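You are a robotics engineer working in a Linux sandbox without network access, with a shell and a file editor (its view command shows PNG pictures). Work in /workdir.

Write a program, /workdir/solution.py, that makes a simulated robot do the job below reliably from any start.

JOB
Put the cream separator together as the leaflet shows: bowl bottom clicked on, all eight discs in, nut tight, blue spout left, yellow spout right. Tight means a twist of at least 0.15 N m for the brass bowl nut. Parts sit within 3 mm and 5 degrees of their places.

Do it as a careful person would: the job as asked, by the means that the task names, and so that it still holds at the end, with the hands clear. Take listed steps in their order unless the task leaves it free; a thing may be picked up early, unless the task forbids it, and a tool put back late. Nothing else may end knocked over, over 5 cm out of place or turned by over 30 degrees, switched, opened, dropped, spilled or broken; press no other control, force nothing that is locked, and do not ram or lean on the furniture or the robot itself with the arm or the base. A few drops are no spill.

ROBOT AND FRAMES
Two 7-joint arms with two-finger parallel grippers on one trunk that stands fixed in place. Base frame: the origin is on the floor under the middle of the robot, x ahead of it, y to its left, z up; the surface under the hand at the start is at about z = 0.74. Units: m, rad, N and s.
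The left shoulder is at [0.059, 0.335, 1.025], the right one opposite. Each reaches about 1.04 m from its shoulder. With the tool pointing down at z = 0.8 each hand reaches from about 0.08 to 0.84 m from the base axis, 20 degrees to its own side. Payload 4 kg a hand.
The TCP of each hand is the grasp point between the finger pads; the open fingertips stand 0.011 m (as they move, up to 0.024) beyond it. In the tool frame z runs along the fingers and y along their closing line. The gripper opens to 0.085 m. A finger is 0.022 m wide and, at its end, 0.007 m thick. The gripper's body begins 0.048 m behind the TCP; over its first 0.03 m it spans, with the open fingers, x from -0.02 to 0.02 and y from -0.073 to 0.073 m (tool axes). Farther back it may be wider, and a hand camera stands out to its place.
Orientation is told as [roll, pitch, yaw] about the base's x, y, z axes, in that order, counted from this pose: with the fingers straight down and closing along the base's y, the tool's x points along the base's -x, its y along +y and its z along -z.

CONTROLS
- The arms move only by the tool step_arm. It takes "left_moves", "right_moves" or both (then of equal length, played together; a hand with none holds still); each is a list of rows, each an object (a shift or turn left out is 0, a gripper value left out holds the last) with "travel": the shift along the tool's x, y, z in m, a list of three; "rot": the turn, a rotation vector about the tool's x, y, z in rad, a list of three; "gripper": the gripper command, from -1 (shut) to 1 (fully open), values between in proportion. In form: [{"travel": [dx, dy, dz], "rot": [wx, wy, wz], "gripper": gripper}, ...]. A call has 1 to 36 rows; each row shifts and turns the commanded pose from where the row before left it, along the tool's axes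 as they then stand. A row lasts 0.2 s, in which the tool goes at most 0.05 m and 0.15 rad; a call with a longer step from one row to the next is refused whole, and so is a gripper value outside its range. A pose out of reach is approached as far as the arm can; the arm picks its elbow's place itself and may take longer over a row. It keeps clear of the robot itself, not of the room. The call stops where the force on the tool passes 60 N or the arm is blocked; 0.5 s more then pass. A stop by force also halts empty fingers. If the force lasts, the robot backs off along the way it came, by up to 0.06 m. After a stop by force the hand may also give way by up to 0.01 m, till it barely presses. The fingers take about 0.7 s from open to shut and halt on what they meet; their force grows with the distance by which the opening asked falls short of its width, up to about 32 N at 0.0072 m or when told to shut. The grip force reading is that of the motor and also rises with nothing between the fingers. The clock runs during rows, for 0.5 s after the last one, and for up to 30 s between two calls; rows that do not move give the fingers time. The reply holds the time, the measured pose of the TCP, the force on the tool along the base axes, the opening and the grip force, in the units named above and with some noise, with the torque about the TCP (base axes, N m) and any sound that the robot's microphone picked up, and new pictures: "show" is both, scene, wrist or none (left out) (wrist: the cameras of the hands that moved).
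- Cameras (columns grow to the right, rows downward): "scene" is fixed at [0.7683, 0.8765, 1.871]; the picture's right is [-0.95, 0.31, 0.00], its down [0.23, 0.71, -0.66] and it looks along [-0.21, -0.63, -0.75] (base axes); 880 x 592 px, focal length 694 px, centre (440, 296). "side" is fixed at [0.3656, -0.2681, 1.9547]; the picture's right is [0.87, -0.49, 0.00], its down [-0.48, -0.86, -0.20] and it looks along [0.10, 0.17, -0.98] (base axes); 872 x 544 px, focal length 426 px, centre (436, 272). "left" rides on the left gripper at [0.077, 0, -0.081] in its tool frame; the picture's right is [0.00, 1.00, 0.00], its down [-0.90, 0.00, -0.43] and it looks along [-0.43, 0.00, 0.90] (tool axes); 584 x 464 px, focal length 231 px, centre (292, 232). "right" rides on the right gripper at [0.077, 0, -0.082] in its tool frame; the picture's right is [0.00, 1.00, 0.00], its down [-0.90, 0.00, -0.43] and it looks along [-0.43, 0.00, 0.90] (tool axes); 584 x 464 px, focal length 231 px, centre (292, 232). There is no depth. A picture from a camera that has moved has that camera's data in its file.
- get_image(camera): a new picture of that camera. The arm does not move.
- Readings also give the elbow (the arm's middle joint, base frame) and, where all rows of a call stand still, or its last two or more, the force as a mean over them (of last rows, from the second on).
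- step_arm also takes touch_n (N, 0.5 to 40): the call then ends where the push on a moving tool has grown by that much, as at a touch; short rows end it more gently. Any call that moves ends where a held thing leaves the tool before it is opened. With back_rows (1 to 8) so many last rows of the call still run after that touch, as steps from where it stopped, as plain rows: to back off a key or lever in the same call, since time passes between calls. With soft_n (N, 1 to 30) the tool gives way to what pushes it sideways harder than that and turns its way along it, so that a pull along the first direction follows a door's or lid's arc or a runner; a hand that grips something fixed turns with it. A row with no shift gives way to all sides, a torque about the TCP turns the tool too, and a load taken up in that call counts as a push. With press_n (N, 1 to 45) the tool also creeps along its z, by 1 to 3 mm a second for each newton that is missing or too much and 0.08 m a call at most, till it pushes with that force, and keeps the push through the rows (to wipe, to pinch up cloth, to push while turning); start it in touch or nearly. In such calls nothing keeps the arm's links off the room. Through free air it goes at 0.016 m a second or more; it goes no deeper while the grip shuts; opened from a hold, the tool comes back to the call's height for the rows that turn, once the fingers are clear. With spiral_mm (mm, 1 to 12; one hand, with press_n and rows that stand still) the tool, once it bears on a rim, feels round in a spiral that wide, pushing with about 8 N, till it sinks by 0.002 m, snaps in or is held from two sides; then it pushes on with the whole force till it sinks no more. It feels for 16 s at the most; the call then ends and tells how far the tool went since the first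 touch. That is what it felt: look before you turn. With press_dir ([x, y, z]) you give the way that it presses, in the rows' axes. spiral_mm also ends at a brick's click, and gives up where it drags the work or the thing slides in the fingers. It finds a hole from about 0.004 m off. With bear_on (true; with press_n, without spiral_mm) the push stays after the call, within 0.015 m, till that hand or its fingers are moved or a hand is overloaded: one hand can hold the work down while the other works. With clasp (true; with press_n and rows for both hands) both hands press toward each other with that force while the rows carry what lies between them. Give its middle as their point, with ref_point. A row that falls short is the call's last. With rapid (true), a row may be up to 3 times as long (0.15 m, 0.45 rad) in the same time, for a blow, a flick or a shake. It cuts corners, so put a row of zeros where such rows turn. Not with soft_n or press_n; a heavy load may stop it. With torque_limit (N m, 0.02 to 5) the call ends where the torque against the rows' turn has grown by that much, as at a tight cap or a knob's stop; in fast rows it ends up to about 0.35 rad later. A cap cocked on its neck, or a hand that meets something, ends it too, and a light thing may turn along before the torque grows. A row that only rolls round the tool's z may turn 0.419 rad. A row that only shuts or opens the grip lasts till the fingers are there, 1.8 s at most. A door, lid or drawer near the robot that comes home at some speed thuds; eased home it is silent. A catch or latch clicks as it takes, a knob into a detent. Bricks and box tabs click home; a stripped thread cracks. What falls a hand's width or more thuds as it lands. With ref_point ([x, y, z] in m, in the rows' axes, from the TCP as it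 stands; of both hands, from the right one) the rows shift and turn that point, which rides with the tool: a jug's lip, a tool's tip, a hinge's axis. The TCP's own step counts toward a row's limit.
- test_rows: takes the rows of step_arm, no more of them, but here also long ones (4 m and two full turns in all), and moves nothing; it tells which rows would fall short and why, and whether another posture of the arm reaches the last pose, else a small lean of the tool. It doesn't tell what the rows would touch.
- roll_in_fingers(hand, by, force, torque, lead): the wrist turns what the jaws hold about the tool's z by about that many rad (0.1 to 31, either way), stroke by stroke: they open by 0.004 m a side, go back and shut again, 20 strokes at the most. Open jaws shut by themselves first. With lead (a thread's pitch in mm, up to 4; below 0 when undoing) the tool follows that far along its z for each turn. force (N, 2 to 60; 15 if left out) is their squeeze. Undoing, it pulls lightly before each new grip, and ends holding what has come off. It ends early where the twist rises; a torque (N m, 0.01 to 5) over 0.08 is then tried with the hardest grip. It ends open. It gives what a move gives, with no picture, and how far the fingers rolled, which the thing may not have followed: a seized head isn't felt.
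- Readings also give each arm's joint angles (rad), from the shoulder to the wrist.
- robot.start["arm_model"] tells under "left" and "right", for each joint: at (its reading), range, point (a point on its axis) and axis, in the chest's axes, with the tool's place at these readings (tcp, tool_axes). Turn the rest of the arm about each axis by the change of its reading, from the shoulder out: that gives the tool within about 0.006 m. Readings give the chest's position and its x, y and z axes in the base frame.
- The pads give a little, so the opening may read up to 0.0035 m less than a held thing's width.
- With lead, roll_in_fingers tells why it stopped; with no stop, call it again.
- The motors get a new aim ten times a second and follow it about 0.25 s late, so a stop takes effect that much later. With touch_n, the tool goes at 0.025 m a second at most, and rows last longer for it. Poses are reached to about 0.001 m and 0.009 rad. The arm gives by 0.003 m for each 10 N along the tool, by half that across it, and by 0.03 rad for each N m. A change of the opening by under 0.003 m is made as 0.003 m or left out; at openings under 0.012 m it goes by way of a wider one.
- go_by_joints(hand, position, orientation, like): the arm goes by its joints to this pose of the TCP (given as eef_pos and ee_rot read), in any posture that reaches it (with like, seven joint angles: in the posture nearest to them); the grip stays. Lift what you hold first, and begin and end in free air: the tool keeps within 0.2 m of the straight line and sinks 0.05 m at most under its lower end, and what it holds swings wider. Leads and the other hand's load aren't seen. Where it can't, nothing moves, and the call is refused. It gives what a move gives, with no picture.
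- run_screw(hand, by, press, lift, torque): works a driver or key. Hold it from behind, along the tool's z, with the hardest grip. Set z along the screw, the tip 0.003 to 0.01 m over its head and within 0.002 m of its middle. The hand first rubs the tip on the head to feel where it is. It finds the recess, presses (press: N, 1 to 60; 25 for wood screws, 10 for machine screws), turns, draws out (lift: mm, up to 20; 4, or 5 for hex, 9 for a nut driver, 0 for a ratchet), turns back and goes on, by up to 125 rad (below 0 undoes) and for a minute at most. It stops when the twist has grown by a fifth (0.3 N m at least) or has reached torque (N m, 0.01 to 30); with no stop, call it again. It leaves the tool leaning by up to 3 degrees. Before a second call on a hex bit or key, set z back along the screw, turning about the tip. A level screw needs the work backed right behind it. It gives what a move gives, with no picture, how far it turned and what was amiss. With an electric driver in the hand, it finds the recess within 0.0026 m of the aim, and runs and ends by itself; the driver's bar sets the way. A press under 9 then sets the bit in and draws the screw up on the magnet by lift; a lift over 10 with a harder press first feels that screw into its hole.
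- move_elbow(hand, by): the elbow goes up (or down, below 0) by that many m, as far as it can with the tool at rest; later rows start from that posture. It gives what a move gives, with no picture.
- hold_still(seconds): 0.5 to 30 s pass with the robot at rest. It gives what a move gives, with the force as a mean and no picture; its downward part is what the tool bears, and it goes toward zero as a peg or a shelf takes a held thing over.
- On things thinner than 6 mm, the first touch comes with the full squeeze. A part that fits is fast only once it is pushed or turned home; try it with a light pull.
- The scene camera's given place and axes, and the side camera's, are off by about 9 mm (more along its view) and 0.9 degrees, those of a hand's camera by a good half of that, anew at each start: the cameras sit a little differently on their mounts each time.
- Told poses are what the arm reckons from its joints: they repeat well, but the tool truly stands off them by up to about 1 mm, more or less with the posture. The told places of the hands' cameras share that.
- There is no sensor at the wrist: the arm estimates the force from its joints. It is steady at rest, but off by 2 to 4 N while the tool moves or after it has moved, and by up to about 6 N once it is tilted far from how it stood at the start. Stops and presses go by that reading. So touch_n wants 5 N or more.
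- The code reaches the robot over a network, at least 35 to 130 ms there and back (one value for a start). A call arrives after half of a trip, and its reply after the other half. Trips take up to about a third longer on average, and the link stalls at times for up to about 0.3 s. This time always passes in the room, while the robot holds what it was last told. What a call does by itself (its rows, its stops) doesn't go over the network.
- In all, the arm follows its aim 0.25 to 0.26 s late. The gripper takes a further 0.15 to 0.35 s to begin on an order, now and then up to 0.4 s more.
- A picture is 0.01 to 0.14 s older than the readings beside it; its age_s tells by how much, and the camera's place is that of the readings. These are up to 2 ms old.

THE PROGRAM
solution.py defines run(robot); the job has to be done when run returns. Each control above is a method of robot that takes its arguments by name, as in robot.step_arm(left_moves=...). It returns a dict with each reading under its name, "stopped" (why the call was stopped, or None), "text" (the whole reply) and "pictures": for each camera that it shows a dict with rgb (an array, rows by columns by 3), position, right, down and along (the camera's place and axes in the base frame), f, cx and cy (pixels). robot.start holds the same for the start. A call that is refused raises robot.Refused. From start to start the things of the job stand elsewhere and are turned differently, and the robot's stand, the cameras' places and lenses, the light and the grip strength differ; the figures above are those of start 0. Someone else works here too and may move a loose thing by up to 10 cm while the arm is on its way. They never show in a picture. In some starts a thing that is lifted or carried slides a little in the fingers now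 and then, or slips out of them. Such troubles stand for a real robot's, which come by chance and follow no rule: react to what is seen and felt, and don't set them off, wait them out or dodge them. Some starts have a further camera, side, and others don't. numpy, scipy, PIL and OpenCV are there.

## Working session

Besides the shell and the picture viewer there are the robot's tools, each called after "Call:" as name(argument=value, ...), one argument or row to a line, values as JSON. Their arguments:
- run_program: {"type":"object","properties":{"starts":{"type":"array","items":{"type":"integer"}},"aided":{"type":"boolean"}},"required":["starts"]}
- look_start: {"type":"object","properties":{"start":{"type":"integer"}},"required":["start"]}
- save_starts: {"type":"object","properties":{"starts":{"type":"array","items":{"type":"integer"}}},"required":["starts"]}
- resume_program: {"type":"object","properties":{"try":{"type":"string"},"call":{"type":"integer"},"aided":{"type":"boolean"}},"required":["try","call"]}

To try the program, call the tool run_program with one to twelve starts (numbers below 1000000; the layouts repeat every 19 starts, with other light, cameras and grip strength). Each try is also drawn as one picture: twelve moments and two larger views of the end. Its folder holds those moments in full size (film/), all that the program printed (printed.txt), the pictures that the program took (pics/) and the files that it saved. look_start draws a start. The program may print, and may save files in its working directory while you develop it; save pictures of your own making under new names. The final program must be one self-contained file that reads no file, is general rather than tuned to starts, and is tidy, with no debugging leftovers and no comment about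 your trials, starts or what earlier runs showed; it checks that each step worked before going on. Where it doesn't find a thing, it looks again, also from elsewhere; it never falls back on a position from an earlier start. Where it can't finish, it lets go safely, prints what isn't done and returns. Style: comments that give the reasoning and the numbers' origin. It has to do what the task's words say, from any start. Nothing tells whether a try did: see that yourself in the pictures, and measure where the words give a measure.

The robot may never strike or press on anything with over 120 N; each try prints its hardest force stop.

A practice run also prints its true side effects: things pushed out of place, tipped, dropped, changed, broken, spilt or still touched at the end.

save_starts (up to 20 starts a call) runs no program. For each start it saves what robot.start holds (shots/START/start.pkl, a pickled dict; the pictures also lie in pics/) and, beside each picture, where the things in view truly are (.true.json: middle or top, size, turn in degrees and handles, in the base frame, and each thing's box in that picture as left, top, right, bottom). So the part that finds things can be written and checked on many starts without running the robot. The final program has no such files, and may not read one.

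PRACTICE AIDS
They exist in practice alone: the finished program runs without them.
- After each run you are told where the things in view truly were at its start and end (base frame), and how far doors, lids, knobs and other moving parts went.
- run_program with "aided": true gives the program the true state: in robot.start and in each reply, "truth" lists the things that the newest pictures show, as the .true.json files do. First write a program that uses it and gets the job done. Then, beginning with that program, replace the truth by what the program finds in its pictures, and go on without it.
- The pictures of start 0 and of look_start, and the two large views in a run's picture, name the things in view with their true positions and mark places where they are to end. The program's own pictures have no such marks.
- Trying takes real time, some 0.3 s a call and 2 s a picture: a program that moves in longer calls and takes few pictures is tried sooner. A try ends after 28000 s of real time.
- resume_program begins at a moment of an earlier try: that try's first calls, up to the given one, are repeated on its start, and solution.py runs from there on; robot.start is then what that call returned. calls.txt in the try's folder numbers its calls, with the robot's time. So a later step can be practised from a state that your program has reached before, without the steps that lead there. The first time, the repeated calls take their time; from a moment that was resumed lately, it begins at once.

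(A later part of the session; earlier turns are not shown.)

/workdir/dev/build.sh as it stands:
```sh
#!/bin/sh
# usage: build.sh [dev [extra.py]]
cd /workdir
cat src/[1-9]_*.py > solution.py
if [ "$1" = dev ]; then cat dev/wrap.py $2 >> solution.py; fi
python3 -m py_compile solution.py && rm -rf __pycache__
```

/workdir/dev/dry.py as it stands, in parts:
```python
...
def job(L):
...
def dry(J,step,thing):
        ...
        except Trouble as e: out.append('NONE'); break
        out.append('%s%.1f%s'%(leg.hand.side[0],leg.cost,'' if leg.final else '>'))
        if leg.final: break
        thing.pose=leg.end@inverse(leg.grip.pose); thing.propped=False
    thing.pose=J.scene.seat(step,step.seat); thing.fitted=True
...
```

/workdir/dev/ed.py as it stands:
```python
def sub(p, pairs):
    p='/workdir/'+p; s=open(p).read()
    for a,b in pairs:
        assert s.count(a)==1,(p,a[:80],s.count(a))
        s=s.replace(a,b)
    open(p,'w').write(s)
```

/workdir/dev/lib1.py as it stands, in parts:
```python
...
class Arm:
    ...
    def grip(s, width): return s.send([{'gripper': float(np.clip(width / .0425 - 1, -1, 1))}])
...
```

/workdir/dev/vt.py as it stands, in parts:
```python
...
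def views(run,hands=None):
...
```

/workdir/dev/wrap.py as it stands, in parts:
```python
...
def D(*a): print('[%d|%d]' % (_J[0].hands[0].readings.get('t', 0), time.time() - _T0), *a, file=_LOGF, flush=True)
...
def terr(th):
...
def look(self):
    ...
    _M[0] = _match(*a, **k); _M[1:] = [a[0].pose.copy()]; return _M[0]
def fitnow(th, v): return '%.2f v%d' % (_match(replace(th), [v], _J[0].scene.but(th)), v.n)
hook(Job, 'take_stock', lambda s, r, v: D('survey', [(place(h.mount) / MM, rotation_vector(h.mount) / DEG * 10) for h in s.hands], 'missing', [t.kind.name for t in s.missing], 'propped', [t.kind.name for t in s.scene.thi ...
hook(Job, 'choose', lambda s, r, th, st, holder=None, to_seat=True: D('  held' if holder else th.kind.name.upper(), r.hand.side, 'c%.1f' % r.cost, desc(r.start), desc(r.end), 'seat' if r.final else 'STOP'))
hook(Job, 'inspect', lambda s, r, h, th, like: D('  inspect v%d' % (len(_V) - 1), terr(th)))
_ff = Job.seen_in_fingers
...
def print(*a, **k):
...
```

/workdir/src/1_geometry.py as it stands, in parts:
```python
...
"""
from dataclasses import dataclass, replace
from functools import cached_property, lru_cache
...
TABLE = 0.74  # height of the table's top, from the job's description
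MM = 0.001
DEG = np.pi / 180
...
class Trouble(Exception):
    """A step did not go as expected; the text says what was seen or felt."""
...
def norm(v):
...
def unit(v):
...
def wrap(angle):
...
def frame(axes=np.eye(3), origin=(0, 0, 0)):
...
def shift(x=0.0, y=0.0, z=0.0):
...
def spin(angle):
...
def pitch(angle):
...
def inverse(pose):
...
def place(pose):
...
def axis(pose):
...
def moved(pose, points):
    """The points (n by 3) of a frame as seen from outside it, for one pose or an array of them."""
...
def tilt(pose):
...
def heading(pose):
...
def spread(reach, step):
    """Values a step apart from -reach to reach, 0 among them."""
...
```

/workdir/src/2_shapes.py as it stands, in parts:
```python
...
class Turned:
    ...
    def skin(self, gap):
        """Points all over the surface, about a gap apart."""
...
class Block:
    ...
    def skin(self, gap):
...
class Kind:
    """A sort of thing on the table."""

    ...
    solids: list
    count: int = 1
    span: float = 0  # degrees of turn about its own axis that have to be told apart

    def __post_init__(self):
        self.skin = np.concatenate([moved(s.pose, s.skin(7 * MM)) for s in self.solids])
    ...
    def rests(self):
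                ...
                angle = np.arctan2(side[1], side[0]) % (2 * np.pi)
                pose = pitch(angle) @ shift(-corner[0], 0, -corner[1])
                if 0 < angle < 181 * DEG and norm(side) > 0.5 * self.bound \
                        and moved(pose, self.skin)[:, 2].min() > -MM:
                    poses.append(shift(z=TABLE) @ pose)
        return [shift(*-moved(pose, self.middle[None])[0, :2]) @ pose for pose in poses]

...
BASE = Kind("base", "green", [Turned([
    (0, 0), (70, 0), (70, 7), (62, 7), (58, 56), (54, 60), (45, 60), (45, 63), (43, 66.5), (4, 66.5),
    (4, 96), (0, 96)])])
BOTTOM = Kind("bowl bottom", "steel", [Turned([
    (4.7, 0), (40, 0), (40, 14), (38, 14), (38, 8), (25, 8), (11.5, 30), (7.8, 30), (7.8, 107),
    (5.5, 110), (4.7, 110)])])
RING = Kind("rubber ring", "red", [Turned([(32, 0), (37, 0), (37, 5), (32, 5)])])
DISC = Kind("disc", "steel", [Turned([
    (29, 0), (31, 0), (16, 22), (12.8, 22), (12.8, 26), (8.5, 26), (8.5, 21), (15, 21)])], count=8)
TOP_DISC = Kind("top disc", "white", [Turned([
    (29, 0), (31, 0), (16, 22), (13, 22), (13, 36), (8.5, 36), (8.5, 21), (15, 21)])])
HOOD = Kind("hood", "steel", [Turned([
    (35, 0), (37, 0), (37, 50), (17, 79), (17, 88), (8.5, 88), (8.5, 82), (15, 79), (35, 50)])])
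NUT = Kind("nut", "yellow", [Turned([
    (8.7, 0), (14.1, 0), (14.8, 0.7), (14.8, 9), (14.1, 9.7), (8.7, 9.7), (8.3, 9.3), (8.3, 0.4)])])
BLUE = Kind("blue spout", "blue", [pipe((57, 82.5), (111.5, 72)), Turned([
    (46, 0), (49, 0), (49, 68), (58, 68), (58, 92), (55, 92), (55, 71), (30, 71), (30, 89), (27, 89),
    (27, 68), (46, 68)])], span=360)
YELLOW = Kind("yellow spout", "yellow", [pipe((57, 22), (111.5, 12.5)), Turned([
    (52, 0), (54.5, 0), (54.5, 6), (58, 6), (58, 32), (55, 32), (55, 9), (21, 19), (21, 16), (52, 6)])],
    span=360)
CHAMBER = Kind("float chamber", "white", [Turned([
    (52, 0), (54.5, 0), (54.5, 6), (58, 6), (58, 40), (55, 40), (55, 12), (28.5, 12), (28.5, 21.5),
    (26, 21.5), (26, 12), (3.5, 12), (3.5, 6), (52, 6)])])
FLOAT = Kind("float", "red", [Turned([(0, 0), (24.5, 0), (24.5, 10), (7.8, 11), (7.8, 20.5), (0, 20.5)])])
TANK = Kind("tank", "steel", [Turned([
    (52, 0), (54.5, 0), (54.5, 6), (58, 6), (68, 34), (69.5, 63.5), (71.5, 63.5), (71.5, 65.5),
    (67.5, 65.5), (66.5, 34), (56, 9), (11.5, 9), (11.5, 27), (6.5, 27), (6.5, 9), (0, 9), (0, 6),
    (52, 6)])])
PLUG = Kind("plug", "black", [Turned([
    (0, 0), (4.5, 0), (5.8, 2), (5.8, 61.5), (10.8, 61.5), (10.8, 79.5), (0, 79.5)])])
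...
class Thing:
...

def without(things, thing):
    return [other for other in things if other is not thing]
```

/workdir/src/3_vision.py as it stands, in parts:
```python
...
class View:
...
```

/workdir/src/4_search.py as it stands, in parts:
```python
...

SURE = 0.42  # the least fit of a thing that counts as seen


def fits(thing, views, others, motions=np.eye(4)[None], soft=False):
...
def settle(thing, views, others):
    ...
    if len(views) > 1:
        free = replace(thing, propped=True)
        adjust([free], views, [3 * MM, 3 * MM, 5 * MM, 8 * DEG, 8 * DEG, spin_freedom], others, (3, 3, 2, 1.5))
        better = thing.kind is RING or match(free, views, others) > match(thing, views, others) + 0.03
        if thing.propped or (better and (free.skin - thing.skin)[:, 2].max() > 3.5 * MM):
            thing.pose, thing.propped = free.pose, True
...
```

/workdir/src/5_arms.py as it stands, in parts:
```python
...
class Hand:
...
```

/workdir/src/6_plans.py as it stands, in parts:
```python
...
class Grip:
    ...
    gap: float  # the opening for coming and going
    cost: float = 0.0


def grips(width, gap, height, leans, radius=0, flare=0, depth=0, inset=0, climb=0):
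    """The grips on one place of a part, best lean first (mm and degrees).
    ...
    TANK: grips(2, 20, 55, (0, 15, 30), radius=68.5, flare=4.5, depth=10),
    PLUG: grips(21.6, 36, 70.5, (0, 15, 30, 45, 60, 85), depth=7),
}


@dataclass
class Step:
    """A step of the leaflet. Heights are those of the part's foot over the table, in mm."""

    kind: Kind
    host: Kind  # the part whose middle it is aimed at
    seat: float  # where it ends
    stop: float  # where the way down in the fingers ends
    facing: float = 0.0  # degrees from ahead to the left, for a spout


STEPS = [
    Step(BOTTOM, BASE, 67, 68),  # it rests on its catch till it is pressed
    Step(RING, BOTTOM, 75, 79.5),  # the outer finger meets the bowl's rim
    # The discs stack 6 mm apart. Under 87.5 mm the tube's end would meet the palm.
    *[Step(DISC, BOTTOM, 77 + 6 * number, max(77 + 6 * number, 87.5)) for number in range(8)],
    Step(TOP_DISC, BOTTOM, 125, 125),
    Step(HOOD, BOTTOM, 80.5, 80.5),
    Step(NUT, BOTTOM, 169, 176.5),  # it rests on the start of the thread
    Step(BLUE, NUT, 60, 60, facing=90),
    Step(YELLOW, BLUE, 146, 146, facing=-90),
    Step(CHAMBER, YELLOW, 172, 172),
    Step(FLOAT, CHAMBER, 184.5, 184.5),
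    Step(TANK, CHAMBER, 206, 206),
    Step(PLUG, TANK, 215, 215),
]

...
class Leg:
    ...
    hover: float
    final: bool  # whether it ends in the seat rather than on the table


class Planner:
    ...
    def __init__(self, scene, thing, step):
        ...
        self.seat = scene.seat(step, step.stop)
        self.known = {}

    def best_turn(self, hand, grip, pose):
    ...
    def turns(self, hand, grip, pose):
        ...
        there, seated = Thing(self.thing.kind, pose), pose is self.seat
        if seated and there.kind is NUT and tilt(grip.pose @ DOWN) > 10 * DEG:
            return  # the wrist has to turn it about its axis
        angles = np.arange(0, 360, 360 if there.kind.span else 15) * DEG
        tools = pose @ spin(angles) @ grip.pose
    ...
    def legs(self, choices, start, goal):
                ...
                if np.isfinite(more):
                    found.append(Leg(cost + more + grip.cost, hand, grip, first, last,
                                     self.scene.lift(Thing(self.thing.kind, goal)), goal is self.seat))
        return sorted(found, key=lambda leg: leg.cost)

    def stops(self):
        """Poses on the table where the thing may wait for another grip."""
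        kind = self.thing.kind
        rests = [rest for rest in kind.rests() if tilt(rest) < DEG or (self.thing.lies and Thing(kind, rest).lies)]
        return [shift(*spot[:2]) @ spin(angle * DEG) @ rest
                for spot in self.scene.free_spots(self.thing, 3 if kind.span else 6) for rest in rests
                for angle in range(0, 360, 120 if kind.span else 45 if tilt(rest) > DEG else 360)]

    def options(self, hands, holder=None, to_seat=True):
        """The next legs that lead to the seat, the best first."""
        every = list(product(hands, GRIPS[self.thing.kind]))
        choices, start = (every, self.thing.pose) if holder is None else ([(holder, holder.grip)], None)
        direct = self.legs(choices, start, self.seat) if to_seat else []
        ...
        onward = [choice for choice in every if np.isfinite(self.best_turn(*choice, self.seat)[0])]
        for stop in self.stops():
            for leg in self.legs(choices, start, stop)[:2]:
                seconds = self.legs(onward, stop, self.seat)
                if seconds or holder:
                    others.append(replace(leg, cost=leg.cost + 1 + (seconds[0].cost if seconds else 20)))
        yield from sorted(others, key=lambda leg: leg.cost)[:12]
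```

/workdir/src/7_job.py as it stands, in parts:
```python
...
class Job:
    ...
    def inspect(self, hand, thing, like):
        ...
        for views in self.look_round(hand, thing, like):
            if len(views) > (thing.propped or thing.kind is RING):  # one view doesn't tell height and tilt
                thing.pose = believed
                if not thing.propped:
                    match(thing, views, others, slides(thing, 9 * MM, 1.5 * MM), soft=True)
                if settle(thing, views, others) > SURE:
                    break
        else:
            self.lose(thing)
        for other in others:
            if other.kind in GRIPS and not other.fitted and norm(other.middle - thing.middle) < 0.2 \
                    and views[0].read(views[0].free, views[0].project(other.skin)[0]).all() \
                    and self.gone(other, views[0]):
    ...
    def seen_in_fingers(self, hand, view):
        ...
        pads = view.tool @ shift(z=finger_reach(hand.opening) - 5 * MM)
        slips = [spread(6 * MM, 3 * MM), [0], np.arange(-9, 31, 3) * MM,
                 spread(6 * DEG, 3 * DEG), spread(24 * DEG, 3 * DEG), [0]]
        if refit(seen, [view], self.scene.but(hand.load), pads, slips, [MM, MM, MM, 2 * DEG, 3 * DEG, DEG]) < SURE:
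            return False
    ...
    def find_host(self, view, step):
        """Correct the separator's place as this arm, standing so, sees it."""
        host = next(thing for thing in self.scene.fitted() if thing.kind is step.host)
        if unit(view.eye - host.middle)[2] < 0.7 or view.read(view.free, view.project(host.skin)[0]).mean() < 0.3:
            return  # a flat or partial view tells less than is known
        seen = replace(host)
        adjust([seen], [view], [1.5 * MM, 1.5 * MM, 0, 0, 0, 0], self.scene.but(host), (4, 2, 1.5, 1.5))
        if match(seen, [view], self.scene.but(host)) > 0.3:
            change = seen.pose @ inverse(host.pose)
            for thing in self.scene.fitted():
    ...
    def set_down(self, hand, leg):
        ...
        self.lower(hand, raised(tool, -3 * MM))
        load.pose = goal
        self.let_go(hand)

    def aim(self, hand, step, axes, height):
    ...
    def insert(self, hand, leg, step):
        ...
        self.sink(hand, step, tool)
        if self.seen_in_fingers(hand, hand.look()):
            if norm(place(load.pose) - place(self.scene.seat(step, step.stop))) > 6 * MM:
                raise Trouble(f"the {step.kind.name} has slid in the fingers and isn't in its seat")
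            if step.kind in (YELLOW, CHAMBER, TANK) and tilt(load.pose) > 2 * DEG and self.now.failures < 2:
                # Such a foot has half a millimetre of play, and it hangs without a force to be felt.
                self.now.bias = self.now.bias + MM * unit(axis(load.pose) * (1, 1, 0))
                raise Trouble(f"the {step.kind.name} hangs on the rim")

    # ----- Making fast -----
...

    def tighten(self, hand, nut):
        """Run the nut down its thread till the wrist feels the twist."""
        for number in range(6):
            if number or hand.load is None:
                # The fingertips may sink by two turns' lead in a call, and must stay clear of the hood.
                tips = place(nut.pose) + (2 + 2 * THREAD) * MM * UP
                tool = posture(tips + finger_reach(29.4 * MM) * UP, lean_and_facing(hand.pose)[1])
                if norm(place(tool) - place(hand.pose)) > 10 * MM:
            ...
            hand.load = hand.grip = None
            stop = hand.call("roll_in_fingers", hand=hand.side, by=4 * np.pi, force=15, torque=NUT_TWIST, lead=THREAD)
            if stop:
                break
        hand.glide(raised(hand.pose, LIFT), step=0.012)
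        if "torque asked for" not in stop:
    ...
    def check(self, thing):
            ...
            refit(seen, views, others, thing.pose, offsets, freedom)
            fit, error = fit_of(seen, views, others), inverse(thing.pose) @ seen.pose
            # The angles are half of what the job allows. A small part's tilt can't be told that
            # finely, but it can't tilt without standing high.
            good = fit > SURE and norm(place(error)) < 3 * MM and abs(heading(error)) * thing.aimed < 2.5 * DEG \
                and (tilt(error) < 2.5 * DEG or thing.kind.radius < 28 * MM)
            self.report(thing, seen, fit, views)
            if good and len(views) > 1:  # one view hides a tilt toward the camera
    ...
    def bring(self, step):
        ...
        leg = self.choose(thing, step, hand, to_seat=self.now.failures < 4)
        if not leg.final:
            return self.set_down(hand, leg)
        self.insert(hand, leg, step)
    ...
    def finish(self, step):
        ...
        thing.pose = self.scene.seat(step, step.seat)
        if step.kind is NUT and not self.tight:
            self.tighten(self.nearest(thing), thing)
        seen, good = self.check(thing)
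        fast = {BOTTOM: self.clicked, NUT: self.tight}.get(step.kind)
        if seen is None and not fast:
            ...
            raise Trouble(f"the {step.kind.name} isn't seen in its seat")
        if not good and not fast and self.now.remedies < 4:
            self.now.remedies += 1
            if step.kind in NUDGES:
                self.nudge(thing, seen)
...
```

```bash
cd /workdir; cat > /tmp/e4.py <<'EOF'
exec(open('/workdir/dev/ed.py').read())
sub('src/1_geometry.py',[("from dataclasses import","from copy import copy\nfrom dataclasses import")])
sub('src/2_shapes.py',[
("""                pose = pitch(angle) @ shift(-corner[0], 0, -corner[1])
                if 0 < angle < 181 * DEG and norm(side) > 0.5 * self.bound \\
                        and moved(pose, self.skin)[:, 2].min() > -MM:
                    poses.append(shift(z=TABLE) @ pose)
""","""                pose = pitch(angle) @ shift(-corner[0], 0, -corner[1])
                if 0 < angle < (179 if self.two_way else 181) * DEG and norm(side) > 0.5 * self.bound \\
                        and moved(pose, self.skin)[:, 2].min() > -MM:
                    poses.append(shift(z=TABLE) @ pose)
"""),
("""    span: float = 0  # degrees of turn about its own axis that have to be told apart
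""","""    span: float = 0  # degrees of turn about its own axis that have to be told apart
    two_way: bool = False  # whether it is the same upside down
"""),
("""    count: int = 1
""",""),(")])], count=8)",")])])"),
("(32, 5)])])","(32, 5)])], two_way=True)"),
("(8.3, 0.4)])])","(8.3, 0.4)])],\n    two_way=True)"),
("""def without(things, thing):
    return [other for other in things if other is not thing]
""","""def without(things, *some):
    return [other for other in things if other not in some]


def as_one(things):
    \"\"\"The things joined into one, in the frame of the first.\"\"\"
    solids = []
    for solid, pose in (pair for thing in things for pair in thing.solids()):
        solids.append(copy(solid))
        solids[-1].pose = inverse(things[0].pose) @ pose
    return Thing(Kind("several things", "", solids), things[0].pose)
"""),
])
sub('src/4_search.py',[
("""SURE = 0.42  # the least fit of a thing that counts as seen
""","""SURE = 0.42  # the least fit of a thing that counts as seen
PLAIN = 0.62  # and the fit from which there is no need to look further
"""),
("""        free = replace(thing, propped=True)
        adjust([free], views, [3 * MM, 3 * MM, 5 * MM, 8 * DEG, 8 * DEG, spin_freedom], others, (3, 3, 2, 1.5))
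        better = thing.kind is RING or match(free, views, others) > match(thing, views, others) + 0.03
""","""        free, flat = replace(thing, propped=True), match(thing, views, others)
        freedom = [3 * MM, 3 * MM, 5 * MM, 8 * DEG, 8 * DEG, spin_freedom]
        if flat < PLAIN and thing.kind.paint != "wood" and thing.kind is not LEAFLET:
            ranges = [spread(12 * MM, 4 * MM)] * 2 + [np.arange(-4, 29, 4) * MM] + [spread(36 * DEG, 9 * DEG)] * 2
            refit(free, views[:3], others, frame(origin=thing.middle), ranges + [[0]], freedom)
        adjust([free], views, freedom, others, (3, 3, 2, 1.5))
        better = thing.kind is RING or match(free, views, others) > flat + 0.05
"""),
])
sub('src/6_plans.py',[
("""    cost: float = 0.0

""","""    cost: float = 0.0
    rough: bool = False  # good only for standing a fallen part up

"""),
("""    PLUG: grips(21.6, 36, 70.5, (0, 15, 30, 45, 60, 85), depth=7),
}
""","""    PLUG: grips(21.6, 36, 70.5, (0, 15, 30, 45, 60, 85), depth=7),
}
# A part that has fallen over is taken across its widest, from any side.
ROUGH_GRIPS = {kind: [replace(grip, cost=1.0, rough=True) for grip in
                      grips(width, min(width + 14, 85), height, range(30, 181, 15), depth=depth)]
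               for kind, width, height, depth in
               ((DISC, 62, 1, 8), (TOP_DISC, 62, 1, 8), (HOOD, 74, 35, 12), (NUT, 29.6, 5, 6), (FLOAT, 49, 5, 6))}
"""),
("""    host: Kind  # the part whose middle it is aimed at
""",""),
("""    facing: float = 0.0  # degrees from ahead to the left, for a spout
""","""    host: Kind = None  # the part that it is aimed at; if none, at all that is built
    facing: float = 0.0  # degrees from ahead to the left, for a spout
"""),
("Step(BOTTOM, BASE, 67, 68)","Step(BOTTOM, 67, 68)"),("Step(RING, BOTTOM,","Step(RING,"),("Step(DISC, BOTTOM,","Step(DISC,"),("Step(TOP_DISC, BOTTOM,","Step(TOP_DISC,"),("Step(HOOD, BOTTOM,","Step(HOOD,"),("Step(NUT, BOTTOM,","Step(NUT,"),("Step(BLUE, NUT,","Step(BLUE,"),
("""    Step(YELLOW, BLUE, 146, 146, facing=-90),
    Step(CHAMBER, YELLOW, 172, 172),
    Step(FLOAT, CHAMBER, 184.5, 184.5),
    Step(TANK, CHAMBER, 206, 206),
    Step(PLUG, TANK, 215, 215),
""","""    Step(YELLOW, 146, 146, BLUE, facing=-90),
    Step(CHAMBER, 172, 172, YELLOW),
    Step(FLOAT, 184.5, 184.5, CHAMBER),
    Step(TANK, 206, 206, CHAMBER),
    Step(PLUG, 215, 215, TANK),
"""),
("""    final: bool  # whether it ends in the seat rather than on the table
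""","""    rest: np.ndarray = None  # where the thing comes to rest on the table; none if it ends in the seat
"""),
("""        if seated and there.kind is NUT and tilt(grip.pose @ DOWN) > 10 * DEG:
            return  # the wrist has to turn it about its axis
""","""        if seated and (grip.rough or there.kind is NUT and tilt(grip.pose @ DOWN) > 10 * DEG):
            return  # the wrist has to turn the nut about its axis
"""),
("""                    found.append(Leg(cost + more + grip.cost, hand, grip, first, last,
                                     self.scene.lift(Thing(self.thing.kind, goal)), goal is self.seat))
""","""                    hover = self.scene.lift(Thing(self.thing.kind, goal))
                    found.append(Leg(cost + more + grip.cost, hand, grip, first, last, hover))
"""),
("""        \"\"\"Poses on the table where the thing may wait for another grip.\"\"\"
        kind = self.thing.kind
        rests = [rest for rest in kind.rests() if tilt(rest) < DEG or (self.thing.lies and Thing(kind, rest).lies)]
        return [shift(*spot[:2]) @ spin(angle * DEG) @ rest
                for spot in self.scene.free_spots(self.thing, 3 if kind.span else 6) for rest in rests
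                for angle in range(0, 360, 120 if kind.span else 45 if tilt(rest) > DEG else 360)]
""","""        \"\"\"Where the thing may wait on the table for another grip: its pose when let go, and at rest.\"\"\"
        kind, (upright, *others) = self.thing.kind, self.thing.kind.rests()
        pairs = [(upright, upright)]
        if self.fallen:
            pairs += [(rest, rest) for rest in others if Thing(kind, rest).lies]
            # Let go on the edge of its foot, well short of the balance, it drops onto the foot.
            edge = shift(kind.skin[kind.skin[:, 2] < MM, 0].max())
            balance = np.arctan2(edge[0, 3], kind.height / 2)
            pairs += [(upright @ edge @ pitch(angle) @ inverse(edge), upright)
                      for angle in np.arange(15 * DEG, balance - 12 * DEG, 15 * DEG)]
        for spot in self.scene.free_spots(self.thing, 3 if kind.span or self.fallen else 6):
            for pose, rest in pairs:
                for angle in range(0, 360, 45 if tilt(pose) > DEG else 120 if kind.span else 360):
                    where = shift(*spot[:2]) @ spin(angle * DEG)
                    yield where @ pose, where @ rest
"""),
("""        self.known = {}
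""","""        self.fallen = tilt(thing.pose) > 40 * DEG
        self.known = {}
"""),
("""        every = list(product(hands, GRIPS[self.thing.kind]))
""","""        kind = self.thing.kind
        every = list(product(hands, GRIPS[kind] + ROUGH_GRIPS.get(kind, []) * int(self.fallen)))
"""),
("""        for stop in self.stops():
            for leg in self.legs(choices, start, stop)[:2]:
                seconds = self.legs(onward, stop, self.seat)
                if seconds or holder:
                    others.append(replace(leg, cost=leg.cost + 1 + (seconds[0].cost if seconds else 20)))
""","""        for stop, rest in self.stops():
            for leg in self.legs(choices, start, stop)[:2]:
                seconds = self.legs(onward, rest, self.seat)
                if seconds or holder or tilt(rest) < tilt(self.thing.pose) - 30 * DEG:
                    more = 1 + 3 * (tilt(stop) - tilt(rest)) + (seconds[0].cost if seconds else 20)
                    others.append(replace(leg, cost=leg.cost + more, rest=rest))
"""),
])
sub('src/7_job.py',[
("""            if len(views) > (thing.propped or thing.kind is RING):  # one view doesn't tell height and tilt
                thing.pose = believed
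                if not thing.propped:
                    match(thing, views, others, slides(thing, 9 * MM, 1.5 * MM), soft=True)
                if settle(thing, views, others) > SURE:
                    break
        else:
            self.lose(thing)
""","""            thing.pose = believed
            if not thing.propped:
                match(thing, views, others, slides(thing, 9 * MM, 1.5 * MM), soft=True)
            fit = settle(thing, views, others)
            # One view doesn't tell the height and the tilt.
            if fit > SURE and (len(views) > 1 or fit > PLAIN and not thing.propped and thing.kind is not RING):
                break
        if fit < SURE:
            self.lose(thing)
"""),
("slips = [spread(6 * MM, 3 * MM)","slips = [spread(12 * MM, 3 * MM)"),
("pads, slips, [MM, MM, MM, 2 * DEG, 3 * DEG, DEG])","pads, slips, [MM, MM, 0.8 * MM, 2 * DEG, 3 * DEG, DEG])"),
("""        host = next(thing for thing in self.scene.fitted() if thing.kind is step.host)
""","""        hosts = [thing for thing in self.scene.fitted() if step.host in (None, thing.kind)]
        host, others = as_one(hosts), without(self.scene.things, *hosts)
"""),
("""        adjust([seen], [view], [1.5 * MM, 1.5 * MM, 0, 0, 0, 0], self.scene.but(host), (4, 2, 1.5, 1.5))
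        if match(seen, [view], self.scene.but(host)) > 0.3:
""","""        adjust([seen], [view], [1.5 * MM, 1.5 * MM, 0, 0, 0, 0], others, (4, 2, 1.5, 1.5))
        if match(seen, [view], others) > 0.3:
"""),
("""        load.pose = goal
        self.let_go(hand)
""","""        load.pose = leg.rest
        self.let_go(hand)
"""),
("""        if self.seen_in_fingers(hand, hand.look()):
            if norm(place(load.pose) - place(self.scene.seat(step, step.stop))) > 6 * MM:
                raise Trouble(f"the {step.kind.name} has slid in the fingers and isn't in its seat")
            if step.kind in (YELLOW, CHAMBER, TANK) and tilt(load.pose) > 2 * DEG and self.now.failures < 2:
                # Such a foot has half a millimetre of play, and it hangs without a force to be felt.
                self.now.bias = self.now.bias + MM * unit(axis(load.pose) * (1, 1, 0))
                raise Trouble(f"the {step.kind.name} hangs on the rim")
""","""        seen, strict = self.seen_in_fingers(hand, hand.look()), self.now.failures < 2
        if (strict and not seen) or norm(place(load.pose) - place(self.scene.seat(step, step.stop))) > 5 * MM:
            raise Trouble(f"the {step.kind.name} isn't seen to have reached its seat")
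        if strict and step.kind in (YELLOW, CHAMBER, TANK) and tilt(load.pose) > 2 * DEG:
            # Such a foot has half a millimetre of play, and it hangs without a force to be felt.
            self.now.bias = self.now.bias + MM * unit(axis(load.pose) * (1, 1, 0))
            raise Trouble(f"the {step.kind.name} hangs on the rim")
"""),
("""    def tighten(self, hand, nut):
        \"\"\"Run the nut down its thread till the wrist feels the twist.\"\"\"
        for number in range(6):
            if number or hand.load is None:
""","""    def tighten(self, hand, nut):
        \"\"\"Run the nut down its thread till the wrist feels the twist. One that has got tight too
        high up sits cocked, and is first turned back.\"\"\"
        turns, self.tight = [-1] * self.tight + [2] * 6, False
        for count in turns:
            if hand.load is None:
"""),
("""            stop = hand.call("roll_in_fingers", hand=hand.side, by=4 * np.pi, force=15, torque=NUT_TWIST, lead=THREAD)
            if stop:
                break
""","""            stop = hand.call("roll_in_fingers", hand=hand.side, by=2 * np.pi * count, force=15,
                             torque=NUT_TWIST if count > 0 else 2 * NUT_TWIST, lead=np.sign(count) * THREAD)
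            if stop and count > 0:
                break
"""),
("""            fit, error = fit_of(seen, views, others), inverse(thing.pose) @ seen.pose
            # The angles are half of what the job allows. A small part's tilt can't be told that
            # finely, but it can't tilt without standing high.
            good = fit > SURE and norm(place(error)) < 3 * MM and abs(heading(error)) * thing.aimed < 2.5 * DEG \\
                and (tilt(error) < 2.5 * DEG or thing.kind.radius < 28 * MM)
""","""            fit, turned = fit_of(seen, views, others), heading(inverse(thing.pose) @ seen.pose)
            # The seats centre the parts, so one that is amiss hangs on a rim, 5 mm high or more on
            # one side. A spout may be turned by half of what the job allows.
            good = fit > SURE and (seen.skin - thing.skin)[:, 2].max() < 3.5 * MM \\
                and abs(turned) * thing.aimed < 2.5 * DEG
"""),
("""        if not leg.final:
""","""        if leg.rest is not None:
"""),
("""        if step.kind is NUT and not self.tight:
            self.tighten(self.nearest(thing), thing)
        seen, good = self.check(thing)
""","""        seen, good = self.check(thing)
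"""),
("""        if not good and not fast and self.now.remedies < 4:
            self.now.remedies += 1
""","""        if step.kind is NUT and not (fast and (good or self.now.remedies)):
            self.now.remedies += fast
            self.tighten(self.nearest(thing), thing)
            return False
        if not good and not fast and self.now.remedies < 4:
            self.now.remedies += 1
"""),
])
sub('dev/wrap.py',[("'seat' if r.final else 'STOP'","'seat' if r.rest is None else 'STOP tilt %d>%d>%d' % (tilt(th.pose) / DEG, tilt(r.end @ inverse(r.grip.pose)) / DEG, tilt(r.rest) / DEG)"),
("D('  inspect v%d' % (len(_V) - 1), terr(th))","D('  inspect v%d %.2f' % (len(_V) - 1, _F[0]), terr(th), 'PROPPED' * th.propped)"),
("def fitnow","_settle = settle; _F = [0]\ndef settle(*a):\n    _F[0] = _settle(*a); return _F[0]\ndef fitnow")])
sub('dev/dry.py',[("'' if leg.final else '>'","'' if leg.rest is None else '>%d>'%(tilt(leg.end@inverse(leg.grip.pose))/DEG)"),("if leg.final: break","if leg.rest is None: break"),("thing.pose=leg.end@inverse(leg.grip.pose)","thing.pose=leg.rest")])
EOF
python3 /tmp/e4.py; grep -n "\.count\b\|count=" src/*; dev/build.sh dev; cat > /tmp/a.py <<'EOF'
__name__='x'
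exec(open('/workdir/dev/dry.py').read())
for k in GRIPS: print(k.name,[round(tilt(r)/DEG) for r in k.rests()])
rng=np.random.default_rng(int(sys.argv[1]))
for L in map(int,sys.argv[1:]):
    J=job(L); row=[]; done=set()
    for step in STEPS:
        th=min(J.scene.loose(step.kind),key=J.scene.off_axis)
        if step.kind in ROUGH_GRIPS and step.kind not in done or step.kind in (CHAMBER,TANK,YELLOW,BLUE):
            done.add(step.kind); p=th.middle
            for rest in step.kind.rests()[1:]:
                t0=time.time(); th.fitted=False; th.pose=shift(*p[:2])@spin(rng.uniform(0,7))@rest
                row.append('%s%d:%s(%ds)'%(step.kind.name[:5],round(tilt(rest)/DEG),dry(J,step,th),time.time()-t0))
        th.pose=J.scene.seat(step,step.seat); th.fitted=True
    print(L,' '.join(row),flush=True)
EOF
timeout 500 python3 /tmp/a.py 0 3 > /tmp/a0.txt & timeout 500 python3 /tmp/a.py 5 7 | tail -n +13; wait; cat /tmp/a0.txt
```

```text
src/4_search.py:88:def best_views(thing, views, count=5):
src/4_search.py:174:                for guess in islice(guesses, tries + 2 * wanted.count(kind)):
5 disc124:l6.4>45>l0.7(2s) disc180:l22.0>124>l6.2>45>l0.7(3s) top d117:l4.6>45>r0.1(2s) top d180:l22.0>116>r4.2>29>r0.1(6s) hood118:l3.1>14>r0.1(3s) hood180:l3.0>90>r1.0(2s) hood90:r0.9(0s) nut90:l3.7>29>r0.0(1s) blue 180:NONE(0s) yello180:NONE(0s) float180:NONE(0s) float90:l1.1(0s) float148:NONE(1s) float180:r22.0>147>NONE(8s) tank180:NONE(0s)
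7 disc124:l5.0>45>l0.3(3s) disc180:l22.0>124>r5.1>45>l0.3(4s) top d117:r4.5>45>l0.1(2s) top d180:l22.0>116>r4.2>30>l0.1(6s) hood118:l2.7>0>r0.1(4s) hood180:r2.9>90>r0.9(3s) hood90:l1.5(0s) nut90:l3.8>29>r0.0(2s) blue 180:NONE(0s) yello180:NONE(0s) float180:NONE(0s) float90:l0.9(0s) float148:NONE(0s) float180:r22.2>147>NONE(5s) tank180:NONE(0s)
bowl bottom [0, 109]
rubber ring [0]
disc [0, 124, 180]
top disc [0, 117, 180]
hood [0, 118, 180, 90]
nut [0, 90]
blue spout [0, 180]
yellow spout [0, 180]
float chamber [0, 180, 90]
float [0, 148, 180]
tank [0, 180]
plug [0, 180, 85]
0 disc124:l4.7>45>r0.3(3s) disc180:r22.0>124>l5.2>45>r0.3(4s) top d117:l4.9>45>r0.1(1s) top d180:l22.0>116>l3.8>29>r0.1(5s) hood118:r3.1>14>r0.2(3s) hood180:l3.0>90>r1.0(2s) hood90:r0.9(0s) nut90:r3.9>29>r0.0(1s) blue 180:NONE(0s) yello180:NONE(0s) float180:NONE(0s) float90:NONE(0s) float148:NONE(0s) float180:r24.6>147>NONE(3s) tank180:NONE(0s)
3 disc124:l5.2>45>l0.6(2s) disc180:l22.0>124>l5.0>45>l0.6(4s) top d117:l5.1>29>l0.5(2s) top d180:l22.5>116>r4.3>29>l0.5(4s) hood118:l3.2>90>l1.2(3s) hood180:l3.2>90>l1.2(2s) hood90:l2.5>0>l0.5(3s) nut90:r4.9>45>l0.4(1s) blue 180:NONE(0s) yello180:NONE(0s) float180:NONE(0s) float90:NONE(0s) float148:NONE(0s) float180:r22.0>147>NONE(3s) tank180:NONE(0s)
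```

```bash
cd /workdir; cat > /tmp/e5.py <<'EOF'
exec(open('/workdir/dev/ed.py').read())
sub('src/6_plans.py',[("balance = np.arctan2(edge[0, 3], kind.height / 2)","balance = np.arctan2(edge[0, 3], kind.skin[:, 2].mean())"),
("np.arange(15 * DEG, balance - 12 * DEG, 15 * DEG)","np.arange(balance - 14 * DEG, 10 * DEG, -15 * DEG)"),
("range(30, 181, 15)","range(30, 181, 10)")])
EOF
python3 /tmp/e5.py; sed -i 's/ or step.kind in (CHAMBER,TANK,YELLOW,BLUE)//' /tmp/a.py; timeout 500 python3 /tmp/a.py 0 3 | tail -n +13 > /tmp/a0.txt & timeout 500 python3 /tmp/a.py 5 7 | tail -n +13; wait; cat /tmp/a0.txt
```

```text
5 disc124:l5.4>55>r0.3(4s) disc180:l22.0>124>l5.7>55>l0.7(7s) top d117:l4.0>35>r0.1(5s) top d180:l22.0>116>r3.8>20>r0.1(10s) hood118:l2.9>12>r0.1(6s) hood180:l3.0>90>r1.0(5s) hood90:r0.9(0s) nut90:l3.7>27>r0.0(3s) float148:r5.7>59>r0.1(4s) float180:r22.0>147>l5.3>59>r0.0(8s)
7 disc124:l5.1>40>l0.3(6s) disc180:l22.0>124>l5.2>55>l0.3(8s) top d117:l4.8>50>l0.1(3s) top d180:l22.0>116>r3.8>20>l0.1(10s) hood118:r3.0>90>l0.9(6s) hood180:l2.9>90>l0.8(5s) hood90:l1.7(0s) nut90:r2.6>0>r0.0(8s) float148:r5.7>59>l0.0(5s) float180:r22.2>147>l4.8>44>r0.0(11s)
0 disc124:l5.1>40>r0.3(6s) disc180:r22.0>124>r5.2>55>r0.3(8s) top d117:l4.8>50>r0.1(2s) top d180:l22.0>116>l3.9>20>r0.1(8s) hood118:r3.0>12>r0.2(6s) hood180:l3.0>90>r1.0(3s) hood90:r0.9(0s) nut90:r3.8>27>r0.0(3s) float148:NONE(0s) float180:r24.2>147>l4.6>44>r0.1(7s)
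3 disc124:l5.5>55>l0.6(3s) disc180:r22.0>124>r6.1>55>l0.6(6s) top d117:l5.4>50>l0.5(1s) top d180:l22.6>116>r3.8>20>l0.5(7s) hood118:l3.1>12>l0.5(6s) hood180:l3.2>90>l1.2(4s) hood90:l3.1>0>l0.5(4s) nut90:l4.1>27>l0.4(3s) float148:l6.0>59>l0.3(3s) float180:r22.0>147>l5.2>44>l0.3(8s)
```

```bash
cd /workdir; dev/build.sh dev; cp -r src /tmp/src_bak7
```

```text
(no output)
```

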